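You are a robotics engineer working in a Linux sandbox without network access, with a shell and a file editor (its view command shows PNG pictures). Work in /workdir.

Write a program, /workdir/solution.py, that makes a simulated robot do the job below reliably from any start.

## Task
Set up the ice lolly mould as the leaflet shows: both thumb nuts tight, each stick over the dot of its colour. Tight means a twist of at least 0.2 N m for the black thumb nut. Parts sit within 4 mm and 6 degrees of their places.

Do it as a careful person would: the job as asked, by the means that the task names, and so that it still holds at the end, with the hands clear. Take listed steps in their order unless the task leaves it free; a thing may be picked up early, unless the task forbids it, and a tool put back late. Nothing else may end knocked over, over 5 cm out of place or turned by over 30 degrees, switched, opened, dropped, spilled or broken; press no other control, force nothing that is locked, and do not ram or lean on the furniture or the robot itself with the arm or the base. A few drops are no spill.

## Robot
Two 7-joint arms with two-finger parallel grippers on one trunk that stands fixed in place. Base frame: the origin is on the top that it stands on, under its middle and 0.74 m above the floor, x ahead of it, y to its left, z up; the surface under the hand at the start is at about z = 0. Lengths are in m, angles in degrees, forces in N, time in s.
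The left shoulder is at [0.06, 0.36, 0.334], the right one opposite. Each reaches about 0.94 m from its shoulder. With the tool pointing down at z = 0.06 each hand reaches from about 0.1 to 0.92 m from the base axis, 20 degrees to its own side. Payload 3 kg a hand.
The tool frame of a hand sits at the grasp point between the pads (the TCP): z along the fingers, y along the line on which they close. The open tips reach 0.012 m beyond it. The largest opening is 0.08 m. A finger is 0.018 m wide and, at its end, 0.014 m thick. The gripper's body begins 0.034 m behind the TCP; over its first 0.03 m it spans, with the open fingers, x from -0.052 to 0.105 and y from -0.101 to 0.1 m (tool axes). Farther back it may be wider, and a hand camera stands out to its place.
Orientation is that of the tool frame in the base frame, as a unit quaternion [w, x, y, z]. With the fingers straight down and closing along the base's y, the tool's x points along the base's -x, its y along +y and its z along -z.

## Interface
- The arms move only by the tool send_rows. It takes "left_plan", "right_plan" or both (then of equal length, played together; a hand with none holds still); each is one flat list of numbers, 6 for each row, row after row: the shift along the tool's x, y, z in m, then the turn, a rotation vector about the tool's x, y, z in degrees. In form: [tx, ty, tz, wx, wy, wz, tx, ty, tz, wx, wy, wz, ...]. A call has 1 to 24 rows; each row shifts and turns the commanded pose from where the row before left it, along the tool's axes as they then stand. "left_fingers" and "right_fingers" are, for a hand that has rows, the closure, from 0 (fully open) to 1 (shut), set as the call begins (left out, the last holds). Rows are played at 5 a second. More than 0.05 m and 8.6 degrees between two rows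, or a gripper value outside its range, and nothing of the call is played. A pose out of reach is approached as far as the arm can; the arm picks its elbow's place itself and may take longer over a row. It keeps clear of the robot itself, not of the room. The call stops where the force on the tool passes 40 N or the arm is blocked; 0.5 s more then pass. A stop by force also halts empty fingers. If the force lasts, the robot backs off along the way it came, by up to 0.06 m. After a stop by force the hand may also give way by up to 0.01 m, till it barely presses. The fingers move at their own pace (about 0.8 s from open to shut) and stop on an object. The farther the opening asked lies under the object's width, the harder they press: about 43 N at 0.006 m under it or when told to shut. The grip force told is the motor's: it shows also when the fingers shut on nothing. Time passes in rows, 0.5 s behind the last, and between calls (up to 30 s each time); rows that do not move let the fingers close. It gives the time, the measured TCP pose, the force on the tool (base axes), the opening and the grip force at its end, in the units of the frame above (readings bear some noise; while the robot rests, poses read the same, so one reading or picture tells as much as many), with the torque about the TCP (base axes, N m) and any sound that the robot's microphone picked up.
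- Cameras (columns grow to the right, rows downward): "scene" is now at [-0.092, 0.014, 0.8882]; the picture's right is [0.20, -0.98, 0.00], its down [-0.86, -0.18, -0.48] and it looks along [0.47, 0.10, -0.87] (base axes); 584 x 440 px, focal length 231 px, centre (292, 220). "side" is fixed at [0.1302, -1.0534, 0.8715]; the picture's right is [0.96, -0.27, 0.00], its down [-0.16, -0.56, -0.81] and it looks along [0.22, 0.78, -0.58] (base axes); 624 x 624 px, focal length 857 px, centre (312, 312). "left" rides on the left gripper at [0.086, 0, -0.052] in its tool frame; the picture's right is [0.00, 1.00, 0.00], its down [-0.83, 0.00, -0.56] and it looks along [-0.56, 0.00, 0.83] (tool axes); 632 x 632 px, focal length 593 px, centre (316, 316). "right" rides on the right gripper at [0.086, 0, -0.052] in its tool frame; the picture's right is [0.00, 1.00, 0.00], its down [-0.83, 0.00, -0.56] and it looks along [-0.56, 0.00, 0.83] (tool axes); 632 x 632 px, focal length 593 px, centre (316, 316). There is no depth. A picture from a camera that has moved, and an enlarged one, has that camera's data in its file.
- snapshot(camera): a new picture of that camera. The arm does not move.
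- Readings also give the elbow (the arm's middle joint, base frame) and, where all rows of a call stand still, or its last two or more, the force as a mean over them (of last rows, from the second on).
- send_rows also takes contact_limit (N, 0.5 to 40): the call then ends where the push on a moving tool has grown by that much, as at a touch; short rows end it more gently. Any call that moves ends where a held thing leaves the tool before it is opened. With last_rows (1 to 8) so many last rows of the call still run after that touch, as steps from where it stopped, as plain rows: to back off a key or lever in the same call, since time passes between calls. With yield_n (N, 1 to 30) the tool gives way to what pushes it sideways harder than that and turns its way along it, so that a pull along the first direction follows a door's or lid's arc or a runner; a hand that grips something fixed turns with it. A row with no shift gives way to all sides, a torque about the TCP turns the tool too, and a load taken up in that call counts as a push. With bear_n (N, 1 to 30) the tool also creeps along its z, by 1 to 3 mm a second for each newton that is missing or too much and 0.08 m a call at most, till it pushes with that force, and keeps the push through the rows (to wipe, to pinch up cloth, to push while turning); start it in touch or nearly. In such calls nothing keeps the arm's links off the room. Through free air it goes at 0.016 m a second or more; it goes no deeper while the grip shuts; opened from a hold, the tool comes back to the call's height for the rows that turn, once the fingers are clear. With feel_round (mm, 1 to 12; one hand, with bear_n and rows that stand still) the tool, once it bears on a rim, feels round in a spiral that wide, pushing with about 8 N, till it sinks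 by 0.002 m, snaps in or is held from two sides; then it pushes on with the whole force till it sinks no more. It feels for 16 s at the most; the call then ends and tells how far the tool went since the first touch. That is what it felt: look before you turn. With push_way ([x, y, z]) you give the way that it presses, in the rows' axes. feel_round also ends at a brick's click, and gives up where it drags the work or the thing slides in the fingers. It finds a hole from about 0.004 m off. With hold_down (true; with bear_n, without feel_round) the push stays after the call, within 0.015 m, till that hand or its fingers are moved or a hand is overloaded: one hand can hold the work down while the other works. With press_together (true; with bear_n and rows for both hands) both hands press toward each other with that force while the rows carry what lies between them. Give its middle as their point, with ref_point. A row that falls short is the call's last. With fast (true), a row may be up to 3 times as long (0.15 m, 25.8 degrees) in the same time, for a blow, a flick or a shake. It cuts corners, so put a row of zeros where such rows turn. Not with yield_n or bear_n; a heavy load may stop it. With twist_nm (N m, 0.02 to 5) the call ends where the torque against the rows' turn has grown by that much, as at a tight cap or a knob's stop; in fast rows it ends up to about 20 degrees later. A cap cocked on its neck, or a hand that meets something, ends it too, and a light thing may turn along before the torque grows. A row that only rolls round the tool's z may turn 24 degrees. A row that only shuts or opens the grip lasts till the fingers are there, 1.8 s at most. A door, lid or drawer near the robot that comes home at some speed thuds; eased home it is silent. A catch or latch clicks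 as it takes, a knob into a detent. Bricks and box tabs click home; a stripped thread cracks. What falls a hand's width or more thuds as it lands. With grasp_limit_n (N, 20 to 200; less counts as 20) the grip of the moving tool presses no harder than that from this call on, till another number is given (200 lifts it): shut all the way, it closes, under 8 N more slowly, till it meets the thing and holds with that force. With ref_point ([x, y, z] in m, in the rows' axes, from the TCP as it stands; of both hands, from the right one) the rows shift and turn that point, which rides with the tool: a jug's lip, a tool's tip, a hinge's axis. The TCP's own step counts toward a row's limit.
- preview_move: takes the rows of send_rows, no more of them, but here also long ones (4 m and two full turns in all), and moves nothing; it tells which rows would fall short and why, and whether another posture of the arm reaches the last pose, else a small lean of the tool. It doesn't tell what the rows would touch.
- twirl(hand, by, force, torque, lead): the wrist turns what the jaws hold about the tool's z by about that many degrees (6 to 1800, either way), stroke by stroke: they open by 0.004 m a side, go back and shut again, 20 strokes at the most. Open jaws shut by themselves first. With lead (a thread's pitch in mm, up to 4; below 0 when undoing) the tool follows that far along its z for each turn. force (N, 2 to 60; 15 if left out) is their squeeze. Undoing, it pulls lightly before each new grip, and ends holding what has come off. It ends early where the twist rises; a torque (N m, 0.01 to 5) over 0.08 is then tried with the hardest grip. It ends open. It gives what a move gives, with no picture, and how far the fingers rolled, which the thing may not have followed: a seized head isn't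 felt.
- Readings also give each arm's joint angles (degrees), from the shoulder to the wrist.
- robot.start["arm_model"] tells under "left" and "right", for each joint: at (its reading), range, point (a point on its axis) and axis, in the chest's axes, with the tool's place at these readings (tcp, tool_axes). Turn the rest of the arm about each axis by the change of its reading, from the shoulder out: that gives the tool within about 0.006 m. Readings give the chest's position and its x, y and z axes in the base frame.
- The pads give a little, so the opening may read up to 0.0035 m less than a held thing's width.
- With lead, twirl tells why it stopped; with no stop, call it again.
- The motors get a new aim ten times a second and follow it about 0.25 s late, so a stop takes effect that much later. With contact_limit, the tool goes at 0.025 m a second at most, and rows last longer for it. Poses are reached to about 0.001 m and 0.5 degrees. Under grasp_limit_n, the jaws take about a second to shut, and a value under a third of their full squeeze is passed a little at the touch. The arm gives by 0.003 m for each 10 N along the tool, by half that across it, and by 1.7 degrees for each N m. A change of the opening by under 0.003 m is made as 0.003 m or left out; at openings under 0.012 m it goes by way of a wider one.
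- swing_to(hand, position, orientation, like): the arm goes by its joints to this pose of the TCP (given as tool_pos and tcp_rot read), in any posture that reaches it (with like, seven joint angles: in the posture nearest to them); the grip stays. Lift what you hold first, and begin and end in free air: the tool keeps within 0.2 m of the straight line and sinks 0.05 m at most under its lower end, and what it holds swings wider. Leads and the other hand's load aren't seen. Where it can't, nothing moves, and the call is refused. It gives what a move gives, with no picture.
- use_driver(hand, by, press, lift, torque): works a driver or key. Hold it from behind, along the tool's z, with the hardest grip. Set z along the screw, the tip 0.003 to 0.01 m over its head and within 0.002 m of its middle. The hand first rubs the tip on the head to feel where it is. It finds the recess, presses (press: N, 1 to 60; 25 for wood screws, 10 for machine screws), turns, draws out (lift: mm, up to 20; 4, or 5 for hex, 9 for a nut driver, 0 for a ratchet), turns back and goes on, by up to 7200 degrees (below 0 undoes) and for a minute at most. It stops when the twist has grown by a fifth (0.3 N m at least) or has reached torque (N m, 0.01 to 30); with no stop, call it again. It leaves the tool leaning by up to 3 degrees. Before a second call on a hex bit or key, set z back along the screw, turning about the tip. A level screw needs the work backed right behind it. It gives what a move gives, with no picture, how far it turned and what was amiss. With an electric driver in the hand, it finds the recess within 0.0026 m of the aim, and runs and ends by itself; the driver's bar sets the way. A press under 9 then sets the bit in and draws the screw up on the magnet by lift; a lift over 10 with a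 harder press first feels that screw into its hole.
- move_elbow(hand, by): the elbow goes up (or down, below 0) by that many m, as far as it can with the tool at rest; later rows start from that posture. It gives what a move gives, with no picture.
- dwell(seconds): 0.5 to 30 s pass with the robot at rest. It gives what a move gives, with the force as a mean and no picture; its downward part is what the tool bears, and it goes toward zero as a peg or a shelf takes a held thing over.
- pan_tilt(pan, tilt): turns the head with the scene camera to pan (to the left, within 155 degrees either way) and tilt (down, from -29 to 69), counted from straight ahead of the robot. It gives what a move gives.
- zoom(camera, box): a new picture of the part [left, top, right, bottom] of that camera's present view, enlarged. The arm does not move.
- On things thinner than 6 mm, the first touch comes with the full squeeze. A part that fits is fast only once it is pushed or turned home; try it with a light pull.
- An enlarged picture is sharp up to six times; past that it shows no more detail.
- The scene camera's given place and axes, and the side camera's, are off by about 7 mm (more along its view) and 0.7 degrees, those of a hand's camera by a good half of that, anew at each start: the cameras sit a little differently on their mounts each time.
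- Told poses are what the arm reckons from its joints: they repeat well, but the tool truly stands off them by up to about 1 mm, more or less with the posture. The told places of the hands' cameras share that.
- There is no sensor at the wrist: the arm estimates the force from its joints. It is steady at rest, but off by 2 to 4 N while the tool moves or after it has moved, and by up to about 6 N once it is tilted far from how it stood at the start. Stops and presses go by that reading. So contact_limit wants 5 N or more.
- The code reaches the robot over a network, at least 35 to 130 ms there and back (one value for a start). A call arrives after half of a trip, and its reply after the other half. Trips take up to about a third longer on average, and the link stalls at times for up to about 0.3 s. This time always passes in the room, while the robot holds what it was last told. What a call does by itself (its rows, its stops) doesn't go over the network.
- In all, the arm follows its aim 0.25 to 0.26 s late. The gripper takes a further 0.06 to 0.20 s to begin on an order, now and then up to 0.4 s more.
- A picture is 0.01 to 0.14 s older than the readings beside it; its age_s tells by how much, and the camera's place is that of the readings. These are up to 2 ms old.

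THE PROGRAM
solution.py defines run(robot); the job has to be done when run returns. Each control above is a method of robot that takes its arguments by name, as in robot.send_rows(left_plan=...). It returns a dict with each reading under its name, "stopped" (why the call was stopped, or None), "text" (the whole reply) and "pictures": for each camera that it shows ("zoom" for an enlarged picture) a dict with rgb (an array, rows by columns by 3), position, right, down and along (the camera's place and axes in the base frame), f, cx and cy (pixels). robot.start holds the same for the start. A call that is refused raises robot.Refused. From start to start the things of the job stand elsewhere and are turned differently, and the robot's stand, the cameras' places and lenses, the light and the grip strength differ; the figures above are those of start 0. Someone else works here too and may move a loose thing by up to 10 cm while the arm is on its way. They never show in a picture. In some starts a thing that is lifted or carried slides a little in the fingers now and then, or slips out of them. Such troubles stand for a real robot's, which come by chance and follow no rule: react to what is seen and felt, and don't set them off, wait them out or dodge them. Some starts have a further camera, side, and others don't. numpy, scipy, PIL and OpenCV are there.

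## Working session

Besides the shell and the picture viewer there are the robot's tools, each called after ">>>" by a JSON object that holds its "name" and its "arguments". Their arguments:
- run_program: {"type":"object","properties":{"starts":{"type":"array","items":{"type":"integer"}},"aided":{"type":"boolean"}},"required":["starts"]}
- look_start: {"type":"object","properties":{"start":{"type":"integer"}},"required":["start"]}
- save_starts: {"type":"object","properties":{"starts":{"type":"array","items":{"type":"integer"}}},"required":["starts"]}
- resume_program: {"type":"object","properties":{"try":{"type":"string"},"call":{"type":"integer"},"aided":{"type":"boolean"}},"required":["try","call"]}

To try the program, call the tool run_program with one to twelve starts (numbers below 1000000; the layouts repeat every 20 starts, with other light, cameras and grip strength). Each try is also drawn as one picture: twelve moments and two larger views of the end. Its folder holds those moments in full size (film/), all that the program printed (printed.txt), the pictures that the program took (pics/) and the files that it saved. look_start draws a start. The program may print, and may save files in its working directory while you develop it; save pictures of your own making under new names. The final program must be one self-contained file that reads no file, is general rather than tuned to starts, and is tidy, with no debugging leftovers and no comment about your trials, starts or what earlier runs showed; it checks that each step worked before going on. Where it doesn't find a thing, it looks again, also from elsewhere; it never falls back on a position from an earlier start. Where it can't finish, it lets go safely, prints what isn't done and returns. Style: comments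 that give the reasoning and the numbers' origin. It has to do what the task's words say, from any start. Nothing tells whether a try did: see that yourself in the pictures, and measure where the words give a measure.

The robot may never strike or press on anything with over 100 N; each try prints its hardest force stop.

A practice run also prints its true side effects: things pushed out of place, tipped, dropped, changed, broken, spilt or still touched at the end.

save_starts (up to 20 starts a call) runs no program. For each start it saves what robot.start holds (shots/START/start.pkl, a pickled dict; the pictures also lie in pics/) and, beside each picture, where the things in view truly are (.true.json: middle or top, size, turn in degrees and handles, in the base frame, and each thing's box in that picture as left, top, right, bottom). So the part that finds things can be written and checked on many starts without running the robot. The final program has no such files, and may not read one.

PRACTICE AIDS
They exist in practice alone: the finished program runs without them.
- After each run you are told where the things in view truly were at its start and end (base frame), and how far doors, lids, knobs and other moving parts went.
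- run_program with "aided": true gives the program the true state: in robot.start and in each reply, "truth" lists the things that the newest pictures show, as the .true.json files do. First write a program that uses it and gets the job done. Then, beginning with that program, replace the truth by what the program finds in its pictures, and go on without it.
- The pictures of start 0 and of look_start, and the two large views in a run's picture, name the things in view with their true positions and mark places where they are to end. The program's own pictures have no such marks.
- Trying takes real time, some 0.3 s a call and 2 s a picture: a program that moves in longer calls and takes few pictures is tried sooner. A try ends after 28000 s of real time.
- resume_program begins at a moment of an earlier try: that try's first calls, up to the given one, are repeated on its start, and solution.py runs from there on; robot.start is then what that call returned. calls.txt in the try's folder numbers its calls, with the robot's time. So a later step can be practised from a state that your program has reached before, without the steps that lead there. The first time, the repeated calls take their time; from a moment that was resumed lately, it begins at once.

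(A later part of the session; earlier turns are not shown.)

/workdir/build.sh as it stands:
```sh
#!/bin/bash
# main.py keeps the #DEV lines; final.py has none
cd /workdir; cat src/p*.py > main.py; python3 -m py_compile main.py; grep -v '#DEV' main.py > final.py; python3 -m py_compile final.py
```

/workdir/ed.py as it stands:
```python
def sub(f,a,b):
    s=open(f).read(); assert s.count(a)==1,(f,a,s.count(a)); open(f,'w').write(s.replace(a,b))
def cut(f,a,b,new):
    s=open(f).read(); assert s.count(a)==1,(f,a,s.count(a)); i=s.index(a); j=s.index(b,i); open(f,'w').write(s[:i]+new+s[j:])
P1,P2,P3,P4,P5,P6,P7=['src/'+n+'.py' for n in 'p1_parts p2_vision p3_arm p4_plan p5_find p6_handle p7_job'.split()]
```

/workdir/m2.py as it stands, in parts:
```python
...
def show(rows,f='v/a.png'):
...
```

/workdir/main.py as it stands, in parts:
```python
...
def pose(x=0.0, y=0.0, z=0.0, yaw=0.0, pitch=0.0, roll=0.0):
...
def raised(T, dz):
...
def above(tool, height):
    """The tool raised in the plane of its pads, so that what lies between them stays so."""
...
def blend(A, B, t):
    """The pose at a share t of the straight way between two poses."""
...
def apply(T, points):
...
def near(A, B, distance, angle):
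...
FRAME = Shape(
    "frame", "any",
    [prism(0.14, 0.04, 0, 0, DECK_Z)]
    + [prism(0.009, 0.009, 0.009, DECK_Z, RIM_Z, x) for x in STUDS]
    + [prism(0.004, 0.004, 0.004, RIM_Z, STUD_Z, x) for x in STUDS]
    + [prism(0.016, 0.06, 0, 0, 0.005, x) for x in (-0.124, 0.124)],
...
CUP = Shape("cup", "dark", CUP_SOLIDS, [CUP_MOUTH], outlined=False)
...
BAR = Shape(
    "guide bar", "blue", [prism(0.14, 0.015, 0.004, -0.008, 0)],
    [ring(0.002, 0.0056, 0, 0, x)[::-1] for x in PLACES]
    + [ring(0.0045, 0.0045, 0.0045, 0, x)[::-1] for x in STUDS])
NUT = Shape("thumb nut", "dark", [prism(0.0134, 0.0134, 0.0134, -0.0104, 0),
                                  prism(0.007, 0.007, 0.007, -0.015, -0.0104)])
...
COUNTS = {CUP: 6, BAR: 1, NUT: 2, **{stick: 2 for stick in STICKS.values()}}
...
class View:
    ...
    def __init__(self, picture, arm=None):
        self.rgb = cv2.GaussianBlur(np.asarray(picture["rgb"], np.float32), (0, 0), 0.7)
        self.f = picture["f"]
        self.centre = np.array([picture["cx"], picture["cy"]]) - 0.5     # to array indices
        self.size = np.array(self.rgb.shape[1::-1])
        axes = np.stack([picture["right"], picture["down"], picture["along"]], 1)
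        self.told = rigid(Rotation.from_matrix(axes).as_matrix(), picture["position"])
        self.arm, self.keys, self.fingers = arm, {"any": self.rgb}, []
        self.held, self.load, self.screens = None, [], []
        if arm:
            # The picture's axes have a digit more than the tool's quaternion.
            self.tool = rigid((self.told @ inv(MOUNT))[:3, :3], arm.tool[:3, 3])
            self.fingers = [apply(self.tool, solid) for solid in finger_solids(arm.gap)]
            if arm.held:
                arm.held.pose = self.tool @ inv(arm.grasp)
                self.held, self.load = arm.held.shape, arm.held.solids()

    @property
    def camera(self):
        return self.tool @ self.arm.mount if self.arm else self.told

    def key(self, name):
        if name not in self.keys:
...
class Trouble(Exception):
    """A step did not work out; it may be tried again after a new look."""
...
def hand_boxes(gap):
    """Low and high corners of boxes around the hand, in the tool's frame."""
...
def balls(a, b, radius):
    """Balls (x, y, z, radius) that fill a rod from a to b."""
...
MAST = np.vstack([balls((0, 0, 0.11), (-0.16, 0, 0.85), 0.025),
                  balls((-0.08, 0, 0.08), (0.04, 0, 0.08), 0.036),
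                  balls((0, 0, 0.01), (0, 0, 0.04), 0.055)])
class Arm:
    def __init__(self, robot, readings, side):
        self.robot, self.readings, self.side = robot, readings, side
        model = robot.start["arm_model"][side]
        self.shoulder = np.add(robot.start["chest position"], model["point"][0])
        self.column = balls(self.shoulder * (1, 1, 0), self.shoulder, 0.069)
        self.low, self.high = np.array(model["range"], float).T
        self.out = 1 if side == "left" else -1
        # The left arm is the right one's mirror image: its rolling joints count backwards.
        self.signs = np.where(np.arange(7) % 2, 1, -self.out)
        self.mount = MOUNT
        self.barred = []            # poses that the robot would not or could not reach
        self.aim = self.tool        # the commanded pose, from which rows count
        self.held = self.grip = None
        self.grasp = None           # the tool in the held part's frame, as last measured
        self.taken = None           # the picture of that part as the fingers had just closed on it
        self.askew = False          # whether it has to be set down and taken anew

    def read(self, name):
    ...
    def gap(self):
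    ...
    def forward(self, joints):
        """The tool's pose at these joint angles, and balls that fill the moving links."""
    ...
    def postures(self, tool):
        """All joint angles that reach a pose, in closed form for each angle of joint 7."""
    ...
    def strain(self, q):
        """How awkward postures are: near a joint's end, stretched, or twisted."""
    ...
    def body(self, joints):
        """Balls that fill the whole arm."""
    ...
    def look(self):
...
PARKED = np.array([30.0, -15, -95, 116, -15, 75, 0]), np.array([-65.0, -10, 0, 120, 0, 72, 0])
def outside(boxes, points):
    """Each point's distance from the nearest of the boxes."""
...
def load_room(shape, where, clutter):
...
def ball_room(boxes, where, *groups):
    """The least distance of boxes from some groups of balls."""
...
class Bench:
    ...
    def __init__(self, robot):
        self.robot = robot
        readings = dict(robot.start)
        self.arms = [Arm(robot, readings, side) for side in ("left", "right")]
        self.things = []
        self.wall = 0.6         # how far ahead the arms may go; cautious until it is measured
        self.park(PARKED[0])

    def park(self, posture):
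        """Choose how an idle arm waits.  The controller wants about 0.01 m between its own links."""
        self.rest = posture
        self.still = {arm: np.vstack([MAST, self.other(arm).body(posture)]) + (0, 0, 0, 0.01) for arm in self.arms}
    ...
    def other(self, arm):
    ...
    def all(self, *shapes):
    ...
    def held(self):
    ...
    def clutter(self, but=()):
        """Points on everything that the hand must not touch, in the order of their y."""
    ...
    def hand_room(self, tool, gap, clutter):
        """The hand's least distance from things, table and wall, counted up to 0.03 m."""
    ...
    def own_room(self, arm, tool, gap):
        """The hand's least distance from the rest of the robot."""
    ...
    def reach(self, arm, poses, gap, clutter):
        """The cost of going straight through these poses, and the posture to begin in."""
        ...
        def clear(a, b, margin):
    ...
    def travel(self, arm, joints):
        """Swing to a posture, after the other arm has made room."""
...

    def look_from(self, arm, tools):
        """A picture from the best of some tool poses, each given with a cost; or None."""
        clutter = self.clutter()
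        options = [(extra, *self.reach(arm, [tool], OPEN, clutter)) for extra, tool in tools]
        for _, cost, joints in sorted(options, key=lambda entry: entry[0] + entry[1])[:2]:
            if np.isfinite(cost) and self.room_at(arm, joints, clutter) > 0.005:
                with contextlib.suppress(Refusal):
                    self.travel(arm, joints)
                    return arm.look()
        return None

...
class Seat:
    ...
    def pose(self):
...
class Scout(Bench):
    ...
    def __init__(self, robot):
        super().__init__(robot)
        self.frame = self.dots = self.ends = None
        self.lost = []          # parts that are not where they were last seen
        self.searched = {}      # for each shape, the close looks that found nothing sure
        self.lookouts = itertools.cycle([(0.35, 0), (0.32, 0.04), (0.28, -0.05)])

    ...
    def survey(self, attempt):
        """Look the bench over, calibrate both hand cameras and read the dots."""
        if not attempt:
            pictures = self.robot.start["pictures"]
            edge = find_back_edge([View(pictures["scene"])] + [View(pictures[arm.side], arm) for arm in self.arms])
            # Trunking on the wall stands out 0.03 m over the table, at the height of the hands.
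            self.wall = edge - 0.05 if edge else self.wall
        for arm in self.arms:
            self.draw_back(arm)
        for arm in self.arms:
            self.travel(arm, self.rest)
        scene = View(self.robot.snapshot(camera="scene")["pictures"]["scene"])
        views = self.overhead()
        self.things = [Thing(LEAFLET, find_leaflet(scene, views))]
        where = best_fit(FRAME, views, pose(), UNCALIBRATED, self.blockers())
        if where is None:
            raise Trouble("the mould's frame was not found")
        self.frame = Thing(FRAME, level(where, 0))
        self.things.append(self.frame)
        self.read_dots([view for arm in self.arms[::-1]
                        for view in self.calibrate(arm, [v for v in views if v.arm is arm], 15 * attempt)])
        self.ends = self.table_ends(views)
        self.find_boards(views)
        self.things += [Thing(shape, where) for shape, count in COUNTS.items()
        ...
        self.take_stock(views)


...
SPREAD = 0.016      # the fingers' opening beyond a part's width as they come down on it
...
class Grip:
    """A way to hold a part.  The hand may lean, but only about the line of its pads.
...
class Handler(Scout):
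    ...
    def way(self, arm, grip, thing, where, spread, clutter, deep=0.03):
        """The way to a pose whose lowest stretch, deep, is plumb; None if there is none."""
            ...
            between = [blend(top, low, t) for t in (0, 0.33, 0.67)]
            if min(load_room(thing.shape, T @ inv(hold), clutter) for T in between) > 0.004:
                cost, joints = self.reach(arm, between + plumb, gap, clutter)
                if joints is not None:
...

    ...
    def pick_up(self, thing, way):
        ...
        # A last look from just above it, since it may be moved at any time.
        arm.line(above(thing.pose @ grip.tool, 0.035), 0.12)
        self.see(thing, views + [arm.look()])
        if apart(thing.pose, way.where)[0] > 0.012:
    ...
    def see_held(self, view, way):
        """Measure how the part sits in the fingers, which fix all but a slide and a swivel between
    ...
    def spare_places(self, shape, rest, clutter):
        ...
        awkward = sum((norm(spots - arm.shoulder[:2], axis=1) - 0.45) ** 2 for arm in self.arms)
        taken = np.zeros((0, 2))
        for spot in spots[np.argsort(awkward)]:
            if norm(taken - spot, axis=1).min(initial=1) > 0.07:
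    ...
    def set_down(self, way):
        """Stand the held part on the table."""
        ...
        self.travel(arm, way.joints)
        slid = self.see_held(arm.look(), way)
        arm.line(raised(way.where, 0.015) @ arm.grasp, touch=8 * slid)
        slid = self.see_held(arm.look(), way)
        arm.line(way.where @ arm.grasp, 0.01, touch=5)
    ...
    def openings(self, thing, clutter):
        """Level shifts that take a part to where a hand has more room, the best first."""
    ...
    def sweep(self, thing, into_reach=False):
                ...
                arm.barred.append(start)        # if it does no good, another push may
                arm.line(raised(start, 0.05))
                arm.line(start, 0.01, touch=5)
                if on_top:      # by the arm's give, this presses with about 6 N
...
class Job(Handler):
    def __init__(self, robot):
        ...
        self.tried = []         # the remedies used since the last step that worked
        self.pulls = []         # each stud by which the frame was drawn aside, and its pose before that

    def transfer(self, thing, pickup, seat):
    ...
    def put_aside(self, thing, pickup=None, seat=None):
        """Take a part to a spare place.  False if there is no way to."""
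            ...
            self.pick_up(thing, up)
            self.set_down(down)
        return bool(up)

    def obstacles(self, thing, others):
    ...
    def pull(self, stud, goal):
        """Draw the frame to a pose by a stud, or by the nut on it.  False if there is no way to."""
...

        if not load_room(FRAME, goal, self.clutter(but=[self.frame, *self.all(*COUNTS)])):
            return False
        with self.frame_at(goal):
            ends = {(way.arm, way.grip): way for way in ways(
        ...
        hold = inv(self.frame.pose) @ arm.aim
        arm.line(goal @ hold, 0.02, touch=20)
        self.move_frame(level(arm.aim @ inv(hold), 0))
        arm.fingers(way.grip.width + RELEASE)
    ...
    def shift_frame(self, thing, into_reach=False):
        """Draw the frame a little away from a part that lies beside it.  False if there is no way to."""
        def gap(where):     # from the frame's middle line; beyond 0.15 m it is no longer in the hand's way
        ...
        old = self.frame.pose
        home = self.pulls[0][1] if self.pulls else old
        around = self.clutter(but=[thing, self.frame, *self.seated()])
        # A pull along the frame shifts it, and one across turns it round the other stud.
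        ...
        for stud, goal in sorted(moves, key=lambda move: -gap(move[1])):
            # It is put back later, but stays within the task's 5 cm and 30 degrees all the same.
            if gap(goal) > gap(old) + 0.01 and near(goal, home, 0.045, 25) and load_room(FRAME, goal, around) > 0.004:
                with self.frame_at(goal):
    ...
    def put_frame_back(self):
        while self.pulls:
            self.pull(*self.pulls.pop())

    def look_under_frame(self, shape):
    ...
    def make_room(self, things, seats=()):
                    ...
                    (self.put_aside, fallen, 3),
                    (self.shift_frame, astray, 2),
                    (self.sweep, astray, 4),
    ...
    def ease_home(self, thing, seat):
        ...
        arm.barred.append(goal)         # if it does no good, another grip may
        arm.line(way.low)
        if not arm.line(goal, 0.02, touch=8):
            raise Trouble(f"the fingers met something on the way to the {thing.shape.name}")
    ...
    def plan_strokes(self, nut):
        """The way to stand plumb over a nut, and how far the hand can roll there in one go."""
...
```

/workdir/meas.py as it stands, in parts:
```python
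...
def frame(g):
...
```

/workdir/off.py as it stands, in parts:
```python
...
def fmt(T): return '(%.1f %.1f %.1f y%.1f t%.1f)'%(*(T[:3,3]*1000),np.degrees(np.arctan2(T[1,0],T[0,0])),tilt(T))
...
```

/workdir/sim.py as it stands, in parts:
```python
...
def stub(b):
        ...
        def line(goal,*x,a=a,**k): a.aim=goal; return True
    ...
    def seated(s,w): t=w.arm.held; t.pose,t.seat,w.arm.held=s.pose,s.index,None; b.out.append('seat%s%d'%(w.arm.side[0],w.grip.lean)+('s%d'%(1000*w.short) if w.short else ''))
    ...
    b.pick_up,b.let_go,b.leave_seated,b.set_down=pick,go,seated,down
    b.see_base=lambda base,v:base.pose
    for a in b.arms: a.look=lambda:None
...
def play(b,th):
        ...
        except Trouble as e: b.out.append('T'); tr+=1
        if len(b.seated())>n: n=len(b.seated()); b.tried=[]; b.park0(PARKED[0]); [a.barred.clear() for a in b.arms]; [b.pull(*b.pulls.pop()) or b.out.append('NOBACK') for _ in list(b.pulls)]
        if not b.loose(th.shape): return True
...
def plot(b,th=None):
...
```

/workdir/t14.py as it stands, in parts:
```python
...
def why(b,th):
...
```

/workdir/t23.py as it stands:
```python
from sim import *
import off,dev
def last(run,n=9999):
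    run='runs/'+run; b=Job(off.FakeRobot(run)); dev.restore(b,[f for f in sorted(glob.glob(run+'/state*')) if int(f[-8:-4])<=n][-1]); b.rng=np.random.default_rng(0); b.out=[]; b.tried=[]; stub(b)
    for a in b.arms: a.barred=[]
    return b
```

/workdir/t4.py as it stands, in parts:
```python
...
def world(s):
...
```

```bash
cd /workdir && export OMP_NUM_THREADS=1; cat > e2.py <<'E'
from ed import *
sub(P7,"""        if not load_room(FRAME, goal, self.clutter(but=[self.frame, *self.all(*COUNTS)])):
            return False
""","")
sub(P7,"""        arm.line(goal @ hold, 0.02, touch=20)
""","""        for _ in range(3):      # lifted a little, the near foot doesn't catch
            if arm.line(raised(goal @ hold, 0.002), 0.02, touch=20):
                break
""")
sub(P7,"""        while self.pulls:
            self.pull(*self.pulls.pop())
""",'''        """Undo the pulls, as far as no part lies in the way."""
        loose = self.clutter(but=set(self.things) - set(self.loose()))
        while self.pulls and load_room(FRAME, self.pulls[-1][1], loose) and any(
                self.park(posture) and self.pull(*self.pulls[-1]) for posture in PARKED):
            self.pulls.pop()
''')
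sub(P7,"""                    self.park(PARKED[0])
                    for arm in self.arms:
                        arm.barred.clear()
                    self.put_frame_back()
""","""                    for arm in self.arms:
                        arm.barred.clear()
                    self.put_frame_back()
                    self.park(PARKED[0])
""")
sub('sim.py',"b.park0(PARKED[0]); [a.barred.clear() for a in b.arms]; [b.pull(*b.pulls.pop()) or b.out.append('NOBACK') for _ in list(b.pulls)]","[a.barred.clear() for a in b.arms]; b.put_frame_back(); b.pulls and b.out.append('NOBACK'); b.park0(PARKED[0])")
E
python3 e2.py; ./build.sh
grep -h -B2 "TROUBLE.*fell short: None" runs/031_start12[47]/log.txt runs/031_start131/log.txt | grep -v "^TROUBLE\|snapshot\|^--\|^see\|both" | cut -c1-330; ./ln 031_start126 425 438 | cut -c1-200 | tail -9
```

```text
  #331 540.6 (763) send_rows l  p[0.1629, -0.2705, 0.1052] F[-1.1, -2.2, 0.6] g0.0614/0.0 q[52, 36, 29, 110, -21, 36, -37] !! left hand out of reach, approached as far as the arm can: row 3 (row 3: the arm would meet the robot's body; short by 0.007 m and 0.0 degrees)
  #367 608.8 (847) send_rows l  p[0.1843, -0.2455, 0.0363] F[-1.7, -0.7, 4.4] g0.0019/0.2 q[80, 38, -1, 111, 2, 31, -72]
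  #368 610.4 (849) send_rows l {'contact_limit': 20} p[0.1646, -0.2398, 0.0365] F[1.7, -0.7, 4.6] g0.0019/0.3 q[81, 37, -1, 113, 1, 30, -70] !! left hand out of reach, approached as far as the arm can: row 5 (row 5: the arm would meet the robot's body; short by 0.004 m and 0.0 degrees)
  #517 895.1 (1251) send_rows r {'contact_limit': 8} p[0.2093, -0.268, 0.0663] F[0.9, -0.7, 1.0] g0.0186/0.1 q[108, 64, -78, 166, 79, 104, -12] !! right hand out of reach, approached as far as the arm can: row 3 (row 3: the arm would meet the robot's body; short by 0.004 m and 0.0 degrees)
  #554 950.8 (1325) send_rows l  p[0.2163, -0.2703, 0.0964] F[-1.8, 0.4, 0.9] g0.0189/0.0 q[29, 76, 68, 76, -43, 87, 52] !! left hand out of reach, approached as far as the arm can: row 5 (row 5: the arm would meet the robot's body; short by 0.007 m and 0.0 degrees)
  #590 1005.0 (1401) send_rows l  p[0.2059, -0.2652, 0.1125] F[-0.7, -0.4, 1.9] g0.0189/0.0 q[59, 60, 18, 60, 10, 98, 27] !! left hand out of reach, approached as far as the arm can: row 4 (row 4: the arm would meet the robot's body; short by 0.02 m and 0.0 degrees)
  #650 1127.2 (1582) send_rows l  p[0.1297, -0.2443, 0.1049] F[0.7, -0.5, 2.2] g0.0611/0.0 q[78, 28, 6, 118, 3, 31, -52] !! left hand out of reach, approached as far as the arm can: row 3 (row 3: the arm would meet the robot's body; short by 0.007 m and 0.0 degrees)
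miss [1.09 1.5  2.98]
  #751 1390.3 (2276) send_rows l {'contact_limit': 8} p[0.3016, 0.0521, 0.2045] F[3.0, -0.5, 18.7] g0.0052/23.9 q[52, -13, -1, 154, 4, 42, -135]
  #753 1391.8 (2279) send_rows l  p[0.2995, 0.0539, 0.2316] F[0.3, -1.2, -0.1] g0.0052/24.2 q[52, -17, -1, 153, 4, 48, -134]
  #216 319.2 (398) send_rows r {'contact_limit': 8} p[0.2368, 0.439, 0.1102] F[0.0, 0.9, 0.4] g0.0609/0.0 q[51, 70, 43, 60, -32, 49, -38] !! right hand out of reach, approached as far as the arm can: row 4 (row 4: the arm would meet the robot's body; short by 0.004 m and 0.0 degrees)
#432 689.9 swing_to l  p[0.2365 0.8436 0.3175] F[-0.5 0.4 -0.5] g0.0099/0.0 q[30 -15 -95 116 -15 75 0]
#433 692.1 swing_to r  p[0.5687 -0.4173 0.4003] F[2.1 -1.5 -0.7] g0.0421/0.1 q[45 -12 -48 117 -8 72 1]
#434 694.9 swing_to r  p[0.334 0.0758 0.404] F[2.0 0.0 0.1] g0.0421/0.0 q[61 -9 -3 118 0 70 1]
#435 696.9 swing_to r  p[0.2832 0.144 0.167] F[-1.6 -1.2 -1.6] g0.0421/0.0 q[83 17 -8 125 -52 51 -52]
#436 698.5 rows r  p[0.282 0.1441 0.1671] F[-2.0 -1.0 -2.0] g0.0421/0.1 q[83 17 -8 125 -52 51 -52]
see thumb nut (285.2 143.5 15.0 y61.8 t0.0) (288.8 144.2 15.2 y66.6 t0.0) 0.44 True
see thumb nut (285.2 143.5 15.0 y61.8 t0.0) (289.0 143.8 15.3 y57.2 t0.0) 0.54 True
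#438 700.2 rows r  p[0.2855 0.1449 0.0794] F[-0.7 0.2 -0.2] g0.0419/0.1 q[84 29 -10 121 -54 46 -44] !! stopped in row 5 (right hand): the force on the tool passed its limit at 60 N (the readings are f
TROUBLE the right arm fell short: stopped in row 5 (right hand): the force on the tool passed its limit at 60 N (the readings are from after the stop)
```

```bash
cd /workdir && export OMP_NUM_THREADS=1; cat > t25.py <<'E'
from t23 import *
import re
def qs(run,n):
    Q={}
    for l in open(f'runs/{run}/log.txt'):
        m=re.match(r'\s+#(\d+) \S+ \(\d+\) \w+ ([lr]) .*g([\d.]+)/.* q\[(.*?)\]',l)
        if m and int(m[1])<=n: Q[m[2]]=np.array(eval(m[4]),float); last_=m[2]; g=float(m[3])
    return Q,last_,g
if __name__=='__main__':
  for run,n in [('031_start124',k) for k in (331,368,517,554,590,650)]+[('031_start131',216),('031_start126',438)]:
    b=last(run,n); Q,s,g=qs(run,n); a=b.arms[s=='r']; o=b.other(a); b.park0(Q[o.side[0]]); T,L=a.forward(Q[s])
    H=hand_boxes(g); r=lambda S:'%.0f(%d)'%min((1000*ball_room(H[i:i+1],T,S),i) for i in range(8))
    lk=lambda S:'%.0f(%d)'%(1000*(d:=(cdist(L[:,:3],S[:,:3])-L[:,3:]-S[:,3]).min(1)).min(),d.argmin())
    B=o.body(Q[o.side[0]])
    print(run,n,s,fmt(T),Q[o.side[0]][0],'hand: mast',r(MAST),'othercol',r(o.column),'other',r(B),'owncol',r(a.column),'| links: mast',lk(MAST),'other',lk(B),len(L))
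  for t in b.things:
    P=apply(t.pose,t.shape.skin); d=[outside(H[i:i+1],apply(inv(T),P)).min() for i in range(8)]
    if min(d)<.02: print(t.shape.name,fmt(t.pose),np.round(d,3))
  print(T.round(2))
E
python3 t25.py; grep -h "PLAN thumb\|DETOUR" runs/031_start126/log.txt | head -4 | cut -c1-150; ./sn 031_start126 437
```

```text
031_start124 331 l (164.0 -268.2 104.6 y50.4 t174.5) 30.0 hand: mast 165(4) othercol 21(6) other 21(6) owncol 456(7) | links: mast 146(13) other 36(25) 29
031_start124 368 l (166.0 -238.1 38.6 y30.7 t179.9) 30.0 hand: mast 131(4) othercol 35(6) other 35(6) owncol 432(5) | links: mast 82(0) other 39(28) 29
031_start124 517 r (211.6 -267.7 65.2 y134.4 t135.2) -65.0 hand: mast 237(6) othercol 511(6) other 488(6) owncol 26(4) | links: mast 12(4) other 254(4) 29
031_start124 554 l (215.8 -267.9 93.5 y136.3 t149.7) -65.0 hand: mast 221(6) othercol 22(4) other 22(4) owncol 494(6) | links: mast 252(10) other 33(20) 29
031_start124 590 l (204.5 -268.8 118.3 y132.0 t135.5) 29.0 hand: mast 256(6) othercol 17(4) other 17(4) owncol 510(6) | links: mast 139(0) other 82(20) 29
031_start124 650 l (117.4 -240.9 101.8 y47.3 t174.6) 30.0 hand: mast 127(4) othercol 11(6) other 11(6) owncol 424(7) | links: mast 78(13) other 10(27) 29
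031_start131 216 r (236.9 438.2 102.5 y-57.5 t160.7) 30.0 hand: mast 337(7) othercol 22(4) other 22(4) owncol 613(7) | links: mast 160(4) other 37(24) 29
031_start126 438 r (289.3 147.8 84.5 y-17.0 t139.6) 30.0 hand: mast 121(7) othercol 79(7) other 79(7) owncol 380(5) | links: mast 102(4) other 42(28) 29
frame (349.8 229.9 0.0 y89.7 t0.0) [0.014 0.003 0.034 0.022 0.036 0.071 0.057 0.102]
cup (349.5 175.9 91.0 y89.7 t0.0) [0.046 0.011 0.056 0.025 0.045 0.081 0.057 0.111]
cup (349.3 139.9 91.0 y89.7 t0.0) [0.027 0.018 0.042 0.035 0.052 0.088 0.06  0.118]
[[ 0.73 -0.29  0.62  0.29]
 [-0.22 -0.96 -0.18  0.15]
 [ 0.65 -0.01 -0.76  0.08]
 [ 0.    0.    0.    1.  ]]
DETOUR cup left 5.3 3.9 -50 True (0.0 0.0 -11.0 y90.0 t0.0) (179.6 452.0 82.0 y144.8 t0.0) (240.0 100.0 82.0 y60.0 t0.0)
PLAN thumb nut left 0.2 0.0 0 0 0 (0.0 0.0 -13.0 y0.0 t0.0) (222.3 -77.6 35.0 y-31.0 t0.0)
PLAN thumb nut left 0.1 0.0 0 0 0 (0.0 0.0 -13.0 y0.0 t0.0) (235.9 1.4 35.1 y-31.2 t0.0)
PLAN thumb nut right 4.6 2.7 40 0 0 (0.0 0.0 -13.0 y105.0 t0.0) (285.2 143.5 15.0 y61.8 t0.0)
```

View /workdir/v/a.png

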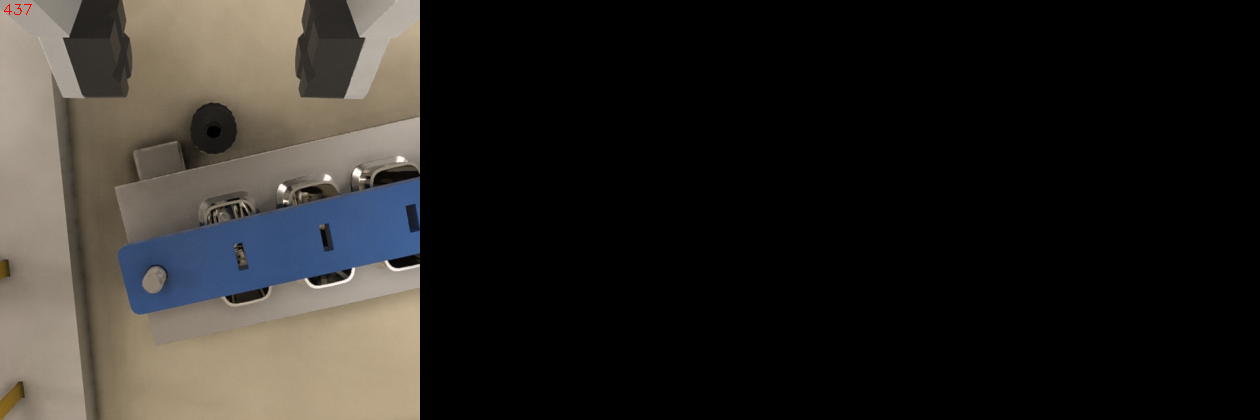

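```bash
cd /workdir && export OMP_NUM_THREADS=1; cat > t26.py <<'E'
from t23 import *
import re
b=last('031_start124',300); R=[]
for f in sorted(glob.glob('runs/0[123]*/log.txt')):
    for l in open(f):
        m=re.match(r'\s+#(\d+) \S+ \(\d+\) (\w+) ([lr]) .*p\[(.*?)\] .*g([\d.]+)/.* q\[(.*?)\]',l)
        if not m: continue
        p=np.array(eval(m[4]))
        if p[2]>.16 or min(norm(p[:2]-a.shoulder[:2]) for a in b.arms)>.22: continue
        a=b.arms[m[3]=='r']; q=np.array(eval(m[6]),float); T=a.forward(q)[0]; T[:3,3]=p; H=hand_boxes(round(float(m[5]),3))
        for o in b.arms:
            D=np.array([outside(H[i:i+1],apply(inv(T),o.column[:,:3]))-.069 for i in range(8)]); i,k=np.unravel_index(D.argmin(),D.shape)
            if D.min()<.027: R.append((round(1000*D.min()),"BODY" if "robot's body" in l else 'ok','own' if o is a else 'oth',int(i),round(1000*o.column[k,2]),round(np.degrees(np.arctan2(*((p-o.shoulder)[:2]*(1,o.out))[::-1]))),f[5:-8]))
seen=set()
for r in sorted(R):
    k=(r[0]//3,)+r[1:4]+(r[4]//50,r[6])
    if k not in seen: seen.add(k); print(*r,end=' | ')
E
python3 t26.py
```

```text
14 BODY own 4 84 43 027_start76 | 15 ok own 4 111 43 027_start76 | 16 BODY oth 6 139 -59 031_start124 | 16 ok oth 6 139 -48 031_start124 | 16 ok oth 6 195 -59 031_start124 | 17 ok oth 6 223 -49 031_start124 | 18 ok oth 6 139 -56 031_start124 | 18 ok oth 6 167 -48 031_start124 | 18 ok oth 6 251 -57 031_start124 | 18 ok oth 7 223 -57 031_start120 | 19 BODY oth 4 167 -33 031_start124 | 19 BODY oth 6 139 -41 031_start124 | 19 ok oth 7 223 -57 027_start60 | 20 ok oth 6 111 15 027_start69 | 20 ok oth 7 195 -57 027_start60 | 20 ok oth 7 195 -57 031_start120 | 20 ok own 4 111 42 027_start76 | 21 ok oth 6 111 15 027_start69 | 21 ok oth 7 223 -57 031_start120 | 21 ok oth 7 306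 -51 024_start57 | 21 ok own 4 84 43 027_start76 | 21 ok own 4 111 43 027_start76 | 22 BODY oth 4 139 -30 031_start124 | 22 ok oth 4 167 24 024_start51 | 22 ok oth 7 223 -52 031_start129 | 23 BODY oth 4 139 24 027_start71 | 23 BODY oth 4 139 24 031_start131 | 23 ok oth 4 167 24 019_start31 | 23 ok oth 4 167 24 027_start71 | 23 ok oth 4 195 -33 031_start124 | 23 ok oth 6 139 15 031_start129 | 23 ok oth 7 223 -51 024_start57 | 23 ok oth 7 223 -51 027_start69 | 24 BODY oth 4 139 24 019_start31 | 24 BODY own 4 111 -32 031_start124 | 24 ok oth 4 167 24 031_start131 | 24 ok oth 4 195 24 024_start51 | 24 ok oth 4 195 24 027_start71 | 24 ok oth 6 139 15 031_start129 | 24 ok oth 7 223 -52 031_start129 | 24 ok oth 7 223 -5 019_start31 | 24 ok oth 7 278 -52 027_start69 | 24 ok oth 7 278 -52 031_start129 | 24 ok own 4 111 -32 031_start124 | 25 BODY oth 4 139 24 024_start51 | 26 ok oth 4 139 23 031_start131 | 26 ok oth 7 195 -5 019_start31 | 
```

```bash
cd /workdir && export OMP_NUM_THREADS=1; cat > e2.py <<'E'
from ed import *
sub(P3,"""        self.column = balls(self.shoulder * (1, 1, 0), self.shoulder, 0.069)
""","""        self.column = balls(self.shoulder * (1, 1, 0), self.shoulder, 0.069)
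        self.column[self.column[:, 2] < 0.17, 3] = 0.08     # the controller gives its foot a wider berth
""")
sub(P4,'''    def look_from(self''','''    def descend(self, arm, goal, but=()):
        """Go straight down to a pose; slowly and by feel, where the hand passes close by something."""
        clutter = self.clutter(but)
        room = min(self.hand_room(blend(arm.aim, goal, t), arm.gap, clutter) for t in np.linspace(0, 1, 16))
        if not arm.line(goal, 0.12, touch=10 * (room < 0.008)):
            arm.barred.append(goal)
            raise Trouble(f"the {arm.side} hand met something on its way down")

    def look_from(self''')
sub(P6,"        arm.line(above(thing.pose @ grip.tool, 0.035), 0.12)\n","        self.descend(arm, above(thing.pose @ grip.tool, 0.035), [thing])\n")
sub(P6,"                arm.line(raised(start, 0.05))\n","                self.descend(arm, raised(start, 0.05))\n")
sub(P6,"        arm.line(way.low)\n        if not arm.line(goal","        self.descend(arm, way.low)\n        if not arm.line(goal") if 0 else 0
sub(P7,"        arm.line(way.low)\n","        self.descend(arm, way.low, [thing])\n")
sub(P6,"""            if min(load_room(thing.shape, T @ inv(hold), clutter) for T in between) > 0.004:
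""","""            if (min(load_room(thing.shape, T @ inv(hold), clutter) for T in between) > 0.004
                    and all(self.hand_room(blend(low, top, t), gap, clutter) > 0.001 for t in (0.11, 0.22, 0.5))):
""")
sub(P6,"""        slid = self.see_held(arm.look(), way)
        arm.line(raised(way.where, 0.015) @ arm.grasp, touch=8 * slid)
""","""        slid = self.see_held(arm.look(), way)
        arm.line(raised(way.where, 0.015) @ arm.grasp, touch=8 * slid)
""")
sub('sim.py',"    b.see_base=","    b.descend=lambda a,g,*x:a.line(g)\n    b.see_base=")
E
python3 e2.py; ./build.sh; cat > t27.py <<'E'
from sim import *
for L in map(int,sys.argv[1:]):
    b=world(L); b.rng=np.random.default_rng(L); b.out=[]; stub(b); t=time.time(); ok=True
    for sh in COUNTS:
        ok=ok and play(b,b.loose(sh)[0]); b.out.append('|')
        if sh is NUT: b.out+=[str(b.plan_strokes(n)[1]) for n in b.seated(NUT)]
    print(L,ok,' '.join(b.out).replace('seat',''),'%.0fs'%(time.time()-t),flush=True)
E
timeout 570 python3 t27.py 0 1 2 3 4 5 6 7 8 9 > a.txt 2>&1 & timeout 570 python3 t27.py 10 11 12 13 14 15 16 17 18 19 > b.txt 2>&1; wait; cat a.txt b.txt
```

```text
0 True r0 r0 r0 l0 l10 r-10 | l0 | l0 l25 | 150 150 r0 r20 | r0 l0s20 | r0 l0 | 20s
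1 True l0 l0 l0 r10 l0 r-20 | r0 | r30 r25 | 150 150 r20 r20 | r20 r-25 | r25 r25 | 16s
2 True l0 l0 r0 l0 r-10 l25 | l0 | l0 r0 | 150 150 r0 r0s20 | r0 r0s20 | r0 l0 | 16s
3 True l0 r0 r0 r0 l0 l-20 | l0 | l0 l0 | 45 150 l0 l0s20 | l0 l0s20 | l0 l0 | 14s
4 True l0 l0 l0 r0 r10 aside:cup0 l0 | r0 | l0 l-10 | 150 150 r10 r25 | l0 r0s20 | r0 r20 | 20s
5 True r0 r0 r-10 l-20 l25 l40 | r0 | l10 r0 | 105 150 r0 r0s20 | r0 r0s20 | r0 r-10 | 28s
6 True r0 l0 r0 l0 l10 aside:cup0 r0 | l0 | l0 r0 | 150 150 r0 l20 | r0 r0s20 | r0 r0 | 26s
7 True l0 l0 l0 l0 r0 r-10 | r0 | l0 l0 | 150 150 l0 l0s20 | l0 r0s20 | r0 l0 | 10s
8 True r0 l0 r0 l10 l20 l0 | l15 | l0 r0 | 150 150 r0 r20 | r0 r0s20 | r0 r0 | 23s
9 True l0 l0 l0 l0 r10 l10 | r0 | l0 l-10 | 150 150 r0s20 l10 | r0 l0s20 | r0 r25 | 11s
10 True r0 r0 r0 l0 l10 r30 | r0 | l0 r0 | 150 150 r0 r0s20 | r0 r0s20 | r0 r0 | 22s
11 True l0 l0 l10 r-10 r0 r-20 | r0 | l-10 l25 | 150 150 r0s20 l10 | r0 l0s20 | r0 r20 | 12s
12 True r0 r0 l0 l0 l20 aside:cup0 r0 | l0 | l0 r0 | 150 150 r0 r0s20 | r0 l0s20 | l0 r0 | 20s
13 True r0 r0 l0 r10 l20 aside:cup0 l0 | l0 | l0 l0 | 150 150 l0 r0s20 | l0 r0s20 | r0 l0 | 14s
14 True r0 r0 l0 l0 l10 l40 | r0 | l0 l0 | 150 150 r0 r20 | r0 r20 | r0 r20 | 10s
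15 True l0 l0 r0 r0 l0 l-20 | r0 | l25 r20 | 150 150 r0s20 r10 | r0 r20 | r0 r10 | 13s
16 True l0 r0 l0 l0 l0 l-20 | r0 | r20 r50 | 150 150 r10 r20 | r0 r20 | r0 r10 | 10s
17 True l0 l0 l-10 l25 l30 aside:cup1 aside:cup0 r0 | r0 | l0 r0 | 75 150 r0 r0s20 | r0 r0s20 | r0 r0 | 22s
18 True l0 l0 l0 l0 l20 aside:cup0 l30 | r30 | l-10 l0 | None 150 l-10 l0s20 | l0s20 l0 | r25 r30 | 31s
19 True r0 l-20 l25 l-30 l20 l40 | r0 | l10 r10 | 150 150 r0 r0s20 | r0 r0s20 | r0 r10 | 33s
```

```bash
cd /workdir && export OMP_NUM_THREADS=1; cat > t24.py <<'E'
from t23 import *
from t14 import why
import collections
def whypush(b,th):
    cl,ev=b.clutter(but=[th]),b.clutter(); C=collections.Counter()
    for lean,yaw in itertools.product((0,25,-25,45,-45,65),range(0,360,30)):
        st=pose(*th.centre)@Grip(pose(yaw=yaw),lean,0).tool; P=[raised(st,z) for z in (.12,.09,.05,0)]
        if b.hand_room(st,0,cl)<.001: C['hit']+=1; continue
        for a in b.arms:
            C[a.side[0]+':'+('hitabove' if any(b.hand_room(t,0,cl)<.0004 for t in P) else 'own' if b.own_room(a,st,0)<0 else 'ownabove' if min(b.own_room(a,t,0) for t in P)<0 else 'ik' if not (a.strain(a.postures(st))<10).any() else 'links' if b.reach(a,[st],0,cl)[1] is None else 'path' if b.reach(a,P,0,cl)[1] is None else 'OK')]+=1
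    return dict(C)
E
for s in 121 124; do grep -n "PULL\|INJECT" runs/031_start$s/log.txt | cut -c1-20; ls runs/031_start$s | grep state | tr -d 'a-z.' | tr '\n' ' '; grep -B3 "^PULL" runs/031_start$s/log.txt | grep -o "#[0-9]*" | tail -1; done; cat > t28.py <<'E'
from t24 import *
ims=[]
for r,sh in (('121',NUT),('124',CUP)):
    n=[int(l.split('#')[1].split()[0]) for l in open(f'runs/031_start{r}/log.txt').read().split('PULL')[0].split('\n') if l.startswith('  #')][-1]
    b=last('031_start'+r,n); th=b.loose(sh)[0]; ims.append(plot(b,th)[:,150:]); print(r,fmt(th.pose),len(b.openings(th,b.clutter(but=[th]))))
    for p in PARKED[::-1]: b.park0(p); print(why(b,th),whypush(b,th))
    print(play(b,th),b.out); ims.append(plot(b,th)[:,150:])
off.show(ims,2)
b=world(18); b.rng=np.random.default_rng(0); b.out=[]; stub(b)
for sh in (CUP,BAR,NUT): play(b,b.loose(sh)[0])
b.park0(PARKED[1]); print([b.plan_strokes(n)[1] for n in b.seated(NUT)])
E
timeout 500 python3 t28.py
```

```text
585:INJECT n (241.4 
824:PULL 0 left -20 
0058 0085 0111 0139 0172 0202 0234 0359 0431 0463 0555 0585 0621 0658 0679 0701 0723 0742 0760 0778 0793 0808 0823 159:INJECT c (184.4 
359:PULL 1 left 10 (
0055 0081 0107 0164 0196 0222 0245 0274 0301 0321 0357 0413 0437 0477 0506 0546 0580 0616 0643 0676 0698 #274
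121 (191.7 -317.5 10.6 y-6.5 t4.2) 77
{} {'hit': 66, 'l:own': 6, 'r:own': 6}
{} {'hit': 66, 'l:own': 6, 'r:own': 6}
False ['park', 'pull0', 'sweep[ 192 -317]', 'park', 'aside:stick1', 'park', 'aside:stick1', 'park', 'T', 'T']
124 (157.5 -276.7 16.0 y-130.0 t84.4) 32
{'l:own': 8, 'r:own': 8, 'hit frame': 1, 'rim hit nut': 1, 'rim l:own': 6, 'rim r:own': 6, 'rim hit frame': 4, 'rim hit cup*,frame': 11} {'hit': 64, 'l:own': 8, 'r:own': 8}
{'l:own': 8, 'r:own': 8, 'hit frame': 1, 'rim hit nut': 1, 'rim l:own': 6, 'rim r:own': 6, 'rim hit frame': 4, 'rim hit cup*,frame': 11} {'hit': 64, 'l:own': 8, 'r:own': 8}
False ['park', 'pull1', 'sweep[ 184 -245]', 'park', 'aside:nut0', 'park', 'T', 'T']
[150, 150]
```

View /workdir/v/a.png

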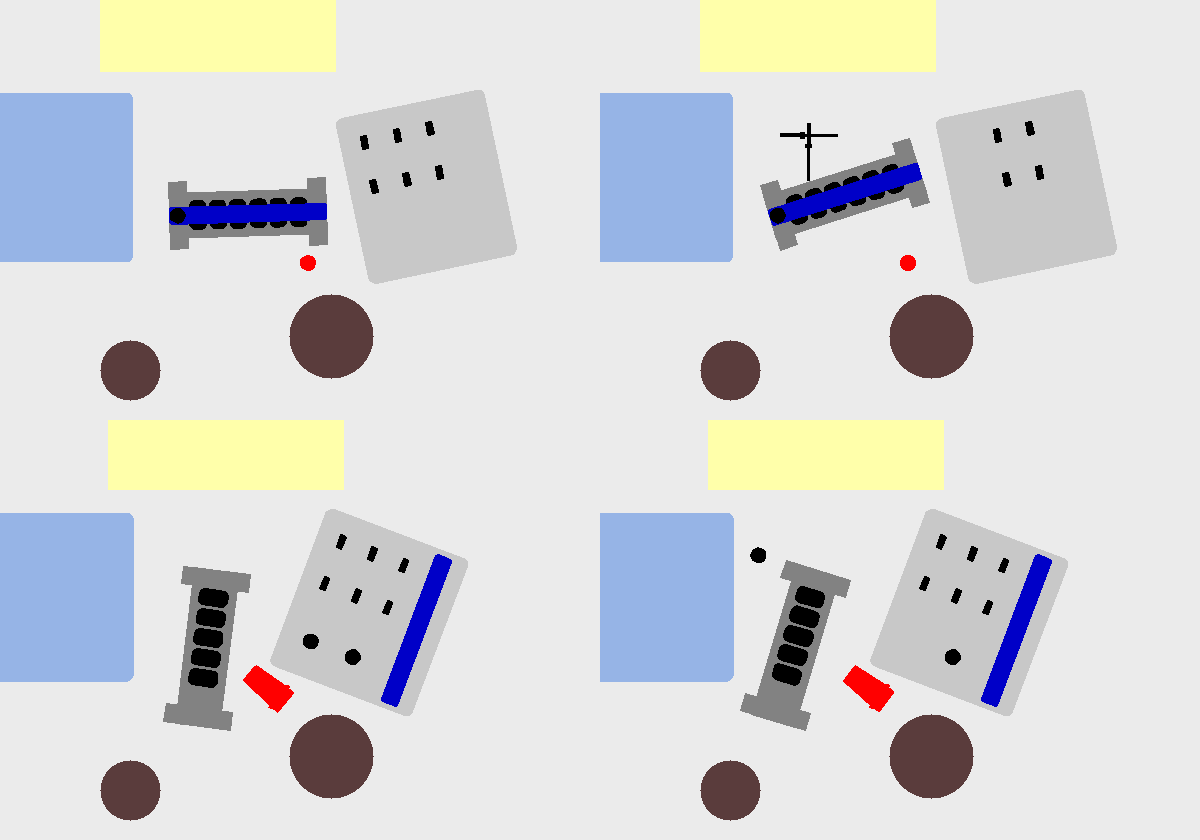

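```bash
cd /workdir && export OMP_NUM_THREADS=1; cat t14.py | head -24; cat > t28.py <<'E'
from t24 import *
b=last('031_start121',560); th=b.loose(NUT)[0]; print(fmt(th.pose),fmt(b.frame.pose),len(b.openings(th,b.clutter(but=[th]))))
for p in PARKED[::-1]: b.park0(p); print(why(b,th),whypush(b,th))
E
timeout 500 python3 t28.py
```

```text
# why is there no pickup?
from sim import *
import collections
def why(b,th):
    cl=b.clutter(but=[th]); C=collections.Counter(); E=np.zeros((0,3))
    for g in GRIPS[th.shape]:
        tool=th.pose@g.tool; gap=g.width+SPREAD; tag='rim ' if g.cost>=12 else ''
        if tool[2,2]>-.3 or b.hand_room(tool,gap,E)<.0004: continue
        if b.hand_room(tool,gap,cl)<.0004:
            C[tag+'hit '+','.join(sorted({t.shape.name.split()[-1]+'*'*(t.seat is not None) for t in b.things if t is not th and b.hand_room(tool,gap,b.clutter(but=[x for x in b.things if x is not t]))<.0004}))]+=1; continue
        for a in b.arms:
            P=[above(tool,.03),above(tool,.015),tool]
            r='plumbhit' if any(b.hand_room(t,gap,cl)<.0004 for t in P) else 'own' if min(b.own_room(a,t,gap) for t in P)<0 else 'ik' if not (a.strain(a.postures(tool))<10).any() else 'links' if b.reach(a,P,gap,cl)[1] is None else 'top' if not b.way(a,g,th,th.pose,SPREAD,cl) else 'OK'
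            C[tag+a.side[0]+':'+r]+=1
    return dict(C)
if __name__=='__main__':
  for a in sys.argv[1:]:
    b,th=make({'c':'cup','s':'stick','n':'nut','b':'bar'}[a[0]],int(a[1:]))
    for t,s in zip([t for t in b.loose(th.shape) if t is not th],b.seats(th.shape)): t.pose,t.seat=s.pose,s.index
    print(a,why(b,th))
(191.7 -317.5 10.6 y-6.5 t4.2) (280.2 -210.5 0.0 y91.6 t0.0) 77
{} {'hit': 66, 'l:own': 6, 'r:own': 6}
{} {'hit': 66, 'l:own': 6, 'r:own': 6}
```

```bash
cd /workdir && export OMP_NUM_THREADS=1; sed -i "s/560/590/" t28.py; cat >> t28.py <<'E'
cl=b.clutter(but=[th])
for lean in (0,-10,-20,-25,-30,-40,10,20,25,30,40,45,50):
  ok=[]
  for p in PARKED:
    b.park0(p)
    for yaw in range(0,360,5):
      g=Grip(pose(0,0,-.002,yaw,180),lean,.026,0,.012)
      ok+=[a.side[0]+str(yaw) for a in b.arms if b.way(a,g,th,th.pose,SPREAD,cl)]
  print(lean,ok)
E
timeout 500 python3 t28.py
```

```text
(191.7 -317.4 0.0 y-61.3 t180.0) (312.8 -205.5 0.0 y106.5 t0.0) 133
{'hit tray': 2, 'l:own': 63, 'r:own': 63, 'hit frame': 11, 'hit cup*,frame': 4, 'hit bar*,cup*,frame': 27, 'hit bar*,frame': 1} {'l:own': 28, 'r:own': 28, 'hit': 44}
{'hit tray': 2, 'l:own': 63, 'r:own': 63, 'hit frame': 11, 'hit cup*,frame': 4, 'hit bar*,cup*,frame': 27, 'hit bar*,frame': 1} {'l:own': 28, 'r:own': 28, 'hit': 44}
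0 []
-10 []
-20 []
-25 []
-30 []
-40 []
10 []
20 []
25 []
30 []
40 []
45 []
50 []
```

```bash
cd /workdir && export OMP_NUM_THREADS=1; cat > e2.py <<'E'
from ed import *
sub(P7,"""            # It is put back later, but stays within the task's 5 cm and 30 degrees all the same.
            if gap(goal) > gap(old) + 0.01 and near(goal, home, 0.045, 25) and load_room""","""            if gap(goal) > gap(old) + 0.01 and load_room""")
sub(P7,"        home = self.pulls[0][1] if self.pulls else old\n","")
sub(P7,"""Draw the frame a little away from a part that lies beside it.  False""","""Draw the frame, for a while, away from a part that lies beside it.  False""")
sub(P7,"(self.shift_frame, astray, 2)","(self.shift_frame, astray, 3)")
sub(P7,"""            self.set_down(down)
""","""            self.set_down(down)
            self.put_frame_back()
""")
sub(P7,"        self.pulls = []         # each stud by which the frame was drawn aside, and its pose before that\n","")
sub(P5,"        self.lost = []  ","        self.pulls = []         # each stud by which the frame was drawn aside, and its pose before that\n        self.lost = []  ")
sub(P6,"""        taken = np.zeros((0, 2))
""","""        # The frame's own place has to stay free.
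        taken = np.array([apply(home, (x, 0, 0))[:2] for _, home in self.pulls for x in np.linspace(-0.17, 0.17, 7)]
                         ).reshape(-1, 2)
""")
sub(P7,"""                    if arm.held:
                        self.put_aside(arm.held)
            with contextlib.suppress(Trouble):
                if not arm.held:
                    self.travel(arm, self.rest)
""","""                    if arm.held:
                        self.put_aside(arm.held)
        with contextlib.suppress(Trouble):
            self.put_frame_back()
        for arm in self.arms:
            with contextlib.suppress(Trouble):
                if not arm.held:
                    self.travel(arm, self.rest)
""")
sub(P7,"while self.pulls and load_room(FRAME, self.pulls[-1][1], loose) and any(","while self.pulls and not self.held() and load_room(FRAME, self.pulls[-1][1], loose) and any(")
E
python3 e2.py; ./build.sh; cat > t28.py <<'E'
from t24 import *
for r,sh,n in (('121',NUT,590),('124',CUP,250)):
    b=last('031_start'+r,n); th=b.loose(sh)[0]; print(r,play(b,th),b.out,fmt(b.frame.pose),flush=True)
E
(timeout 280 python3 t28.py; timeout 290 python3 sim.py cup = 19 26) & (timeout 280 python3 sim.py nut = 19 24;  timeout 290 python3 sim.py stick = 21 30); wait
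```

```text
nut 19 FAIL r2 [108   3] seatl10 park T T 29s
nut 24 FAIL r1 [ 195 -288] park T T 26s
stick 21 FAIL r0 [ 196 -337] park pull1 sweep[ 196 -337] park T T 24s
121 False ['park', 'aside:stick1', 'park', 'aside:stick1', 'park', 'T', 'T'] (312.8 -205.5 0.0 y106.5 t0.0)
124 True ['seatl0', 'park', 'pull1', 'sweep[ 184 -245]', 'park', 'aside:nut0', 'park', 'pull1', 'park', 'pull1', 'sweep[ 184 -245]', 'park', 'aside:nut0', 'park', 'pull1', 'park', 'pull1', 'sweep[ 184 -245]', 'aside:cup1', 'park', 'pull1', 'aside:cup0', 'seatl0'] (254.8 -137.3 0.0 y172.8 t0.0)
cup 19 OK   r1 [190 275] seatr0 seatl-20 seatl25 seatl30 seatl40 park pull1 sweep[190 275] park pull0 sweep[190 275] aside:cup1 park pull0 park pull1 seatr-30 37s
cup 26 FAIL r1 [201 310] seatr0 seatr0 seatl0 seatl0 seatl10 park T T 33s
stick 30 FAIL r0 [281 -98] park aside:stick0 park aside:stick0 park sweep[415  62] park sweep[373  38] park sweep[424  67] park sweep[382  43] park sweep[428  55] park sweep[382  43] park sweep[428  55] park sweep[382  43] park aside:stick0 aside:stick0 tray 145s
```

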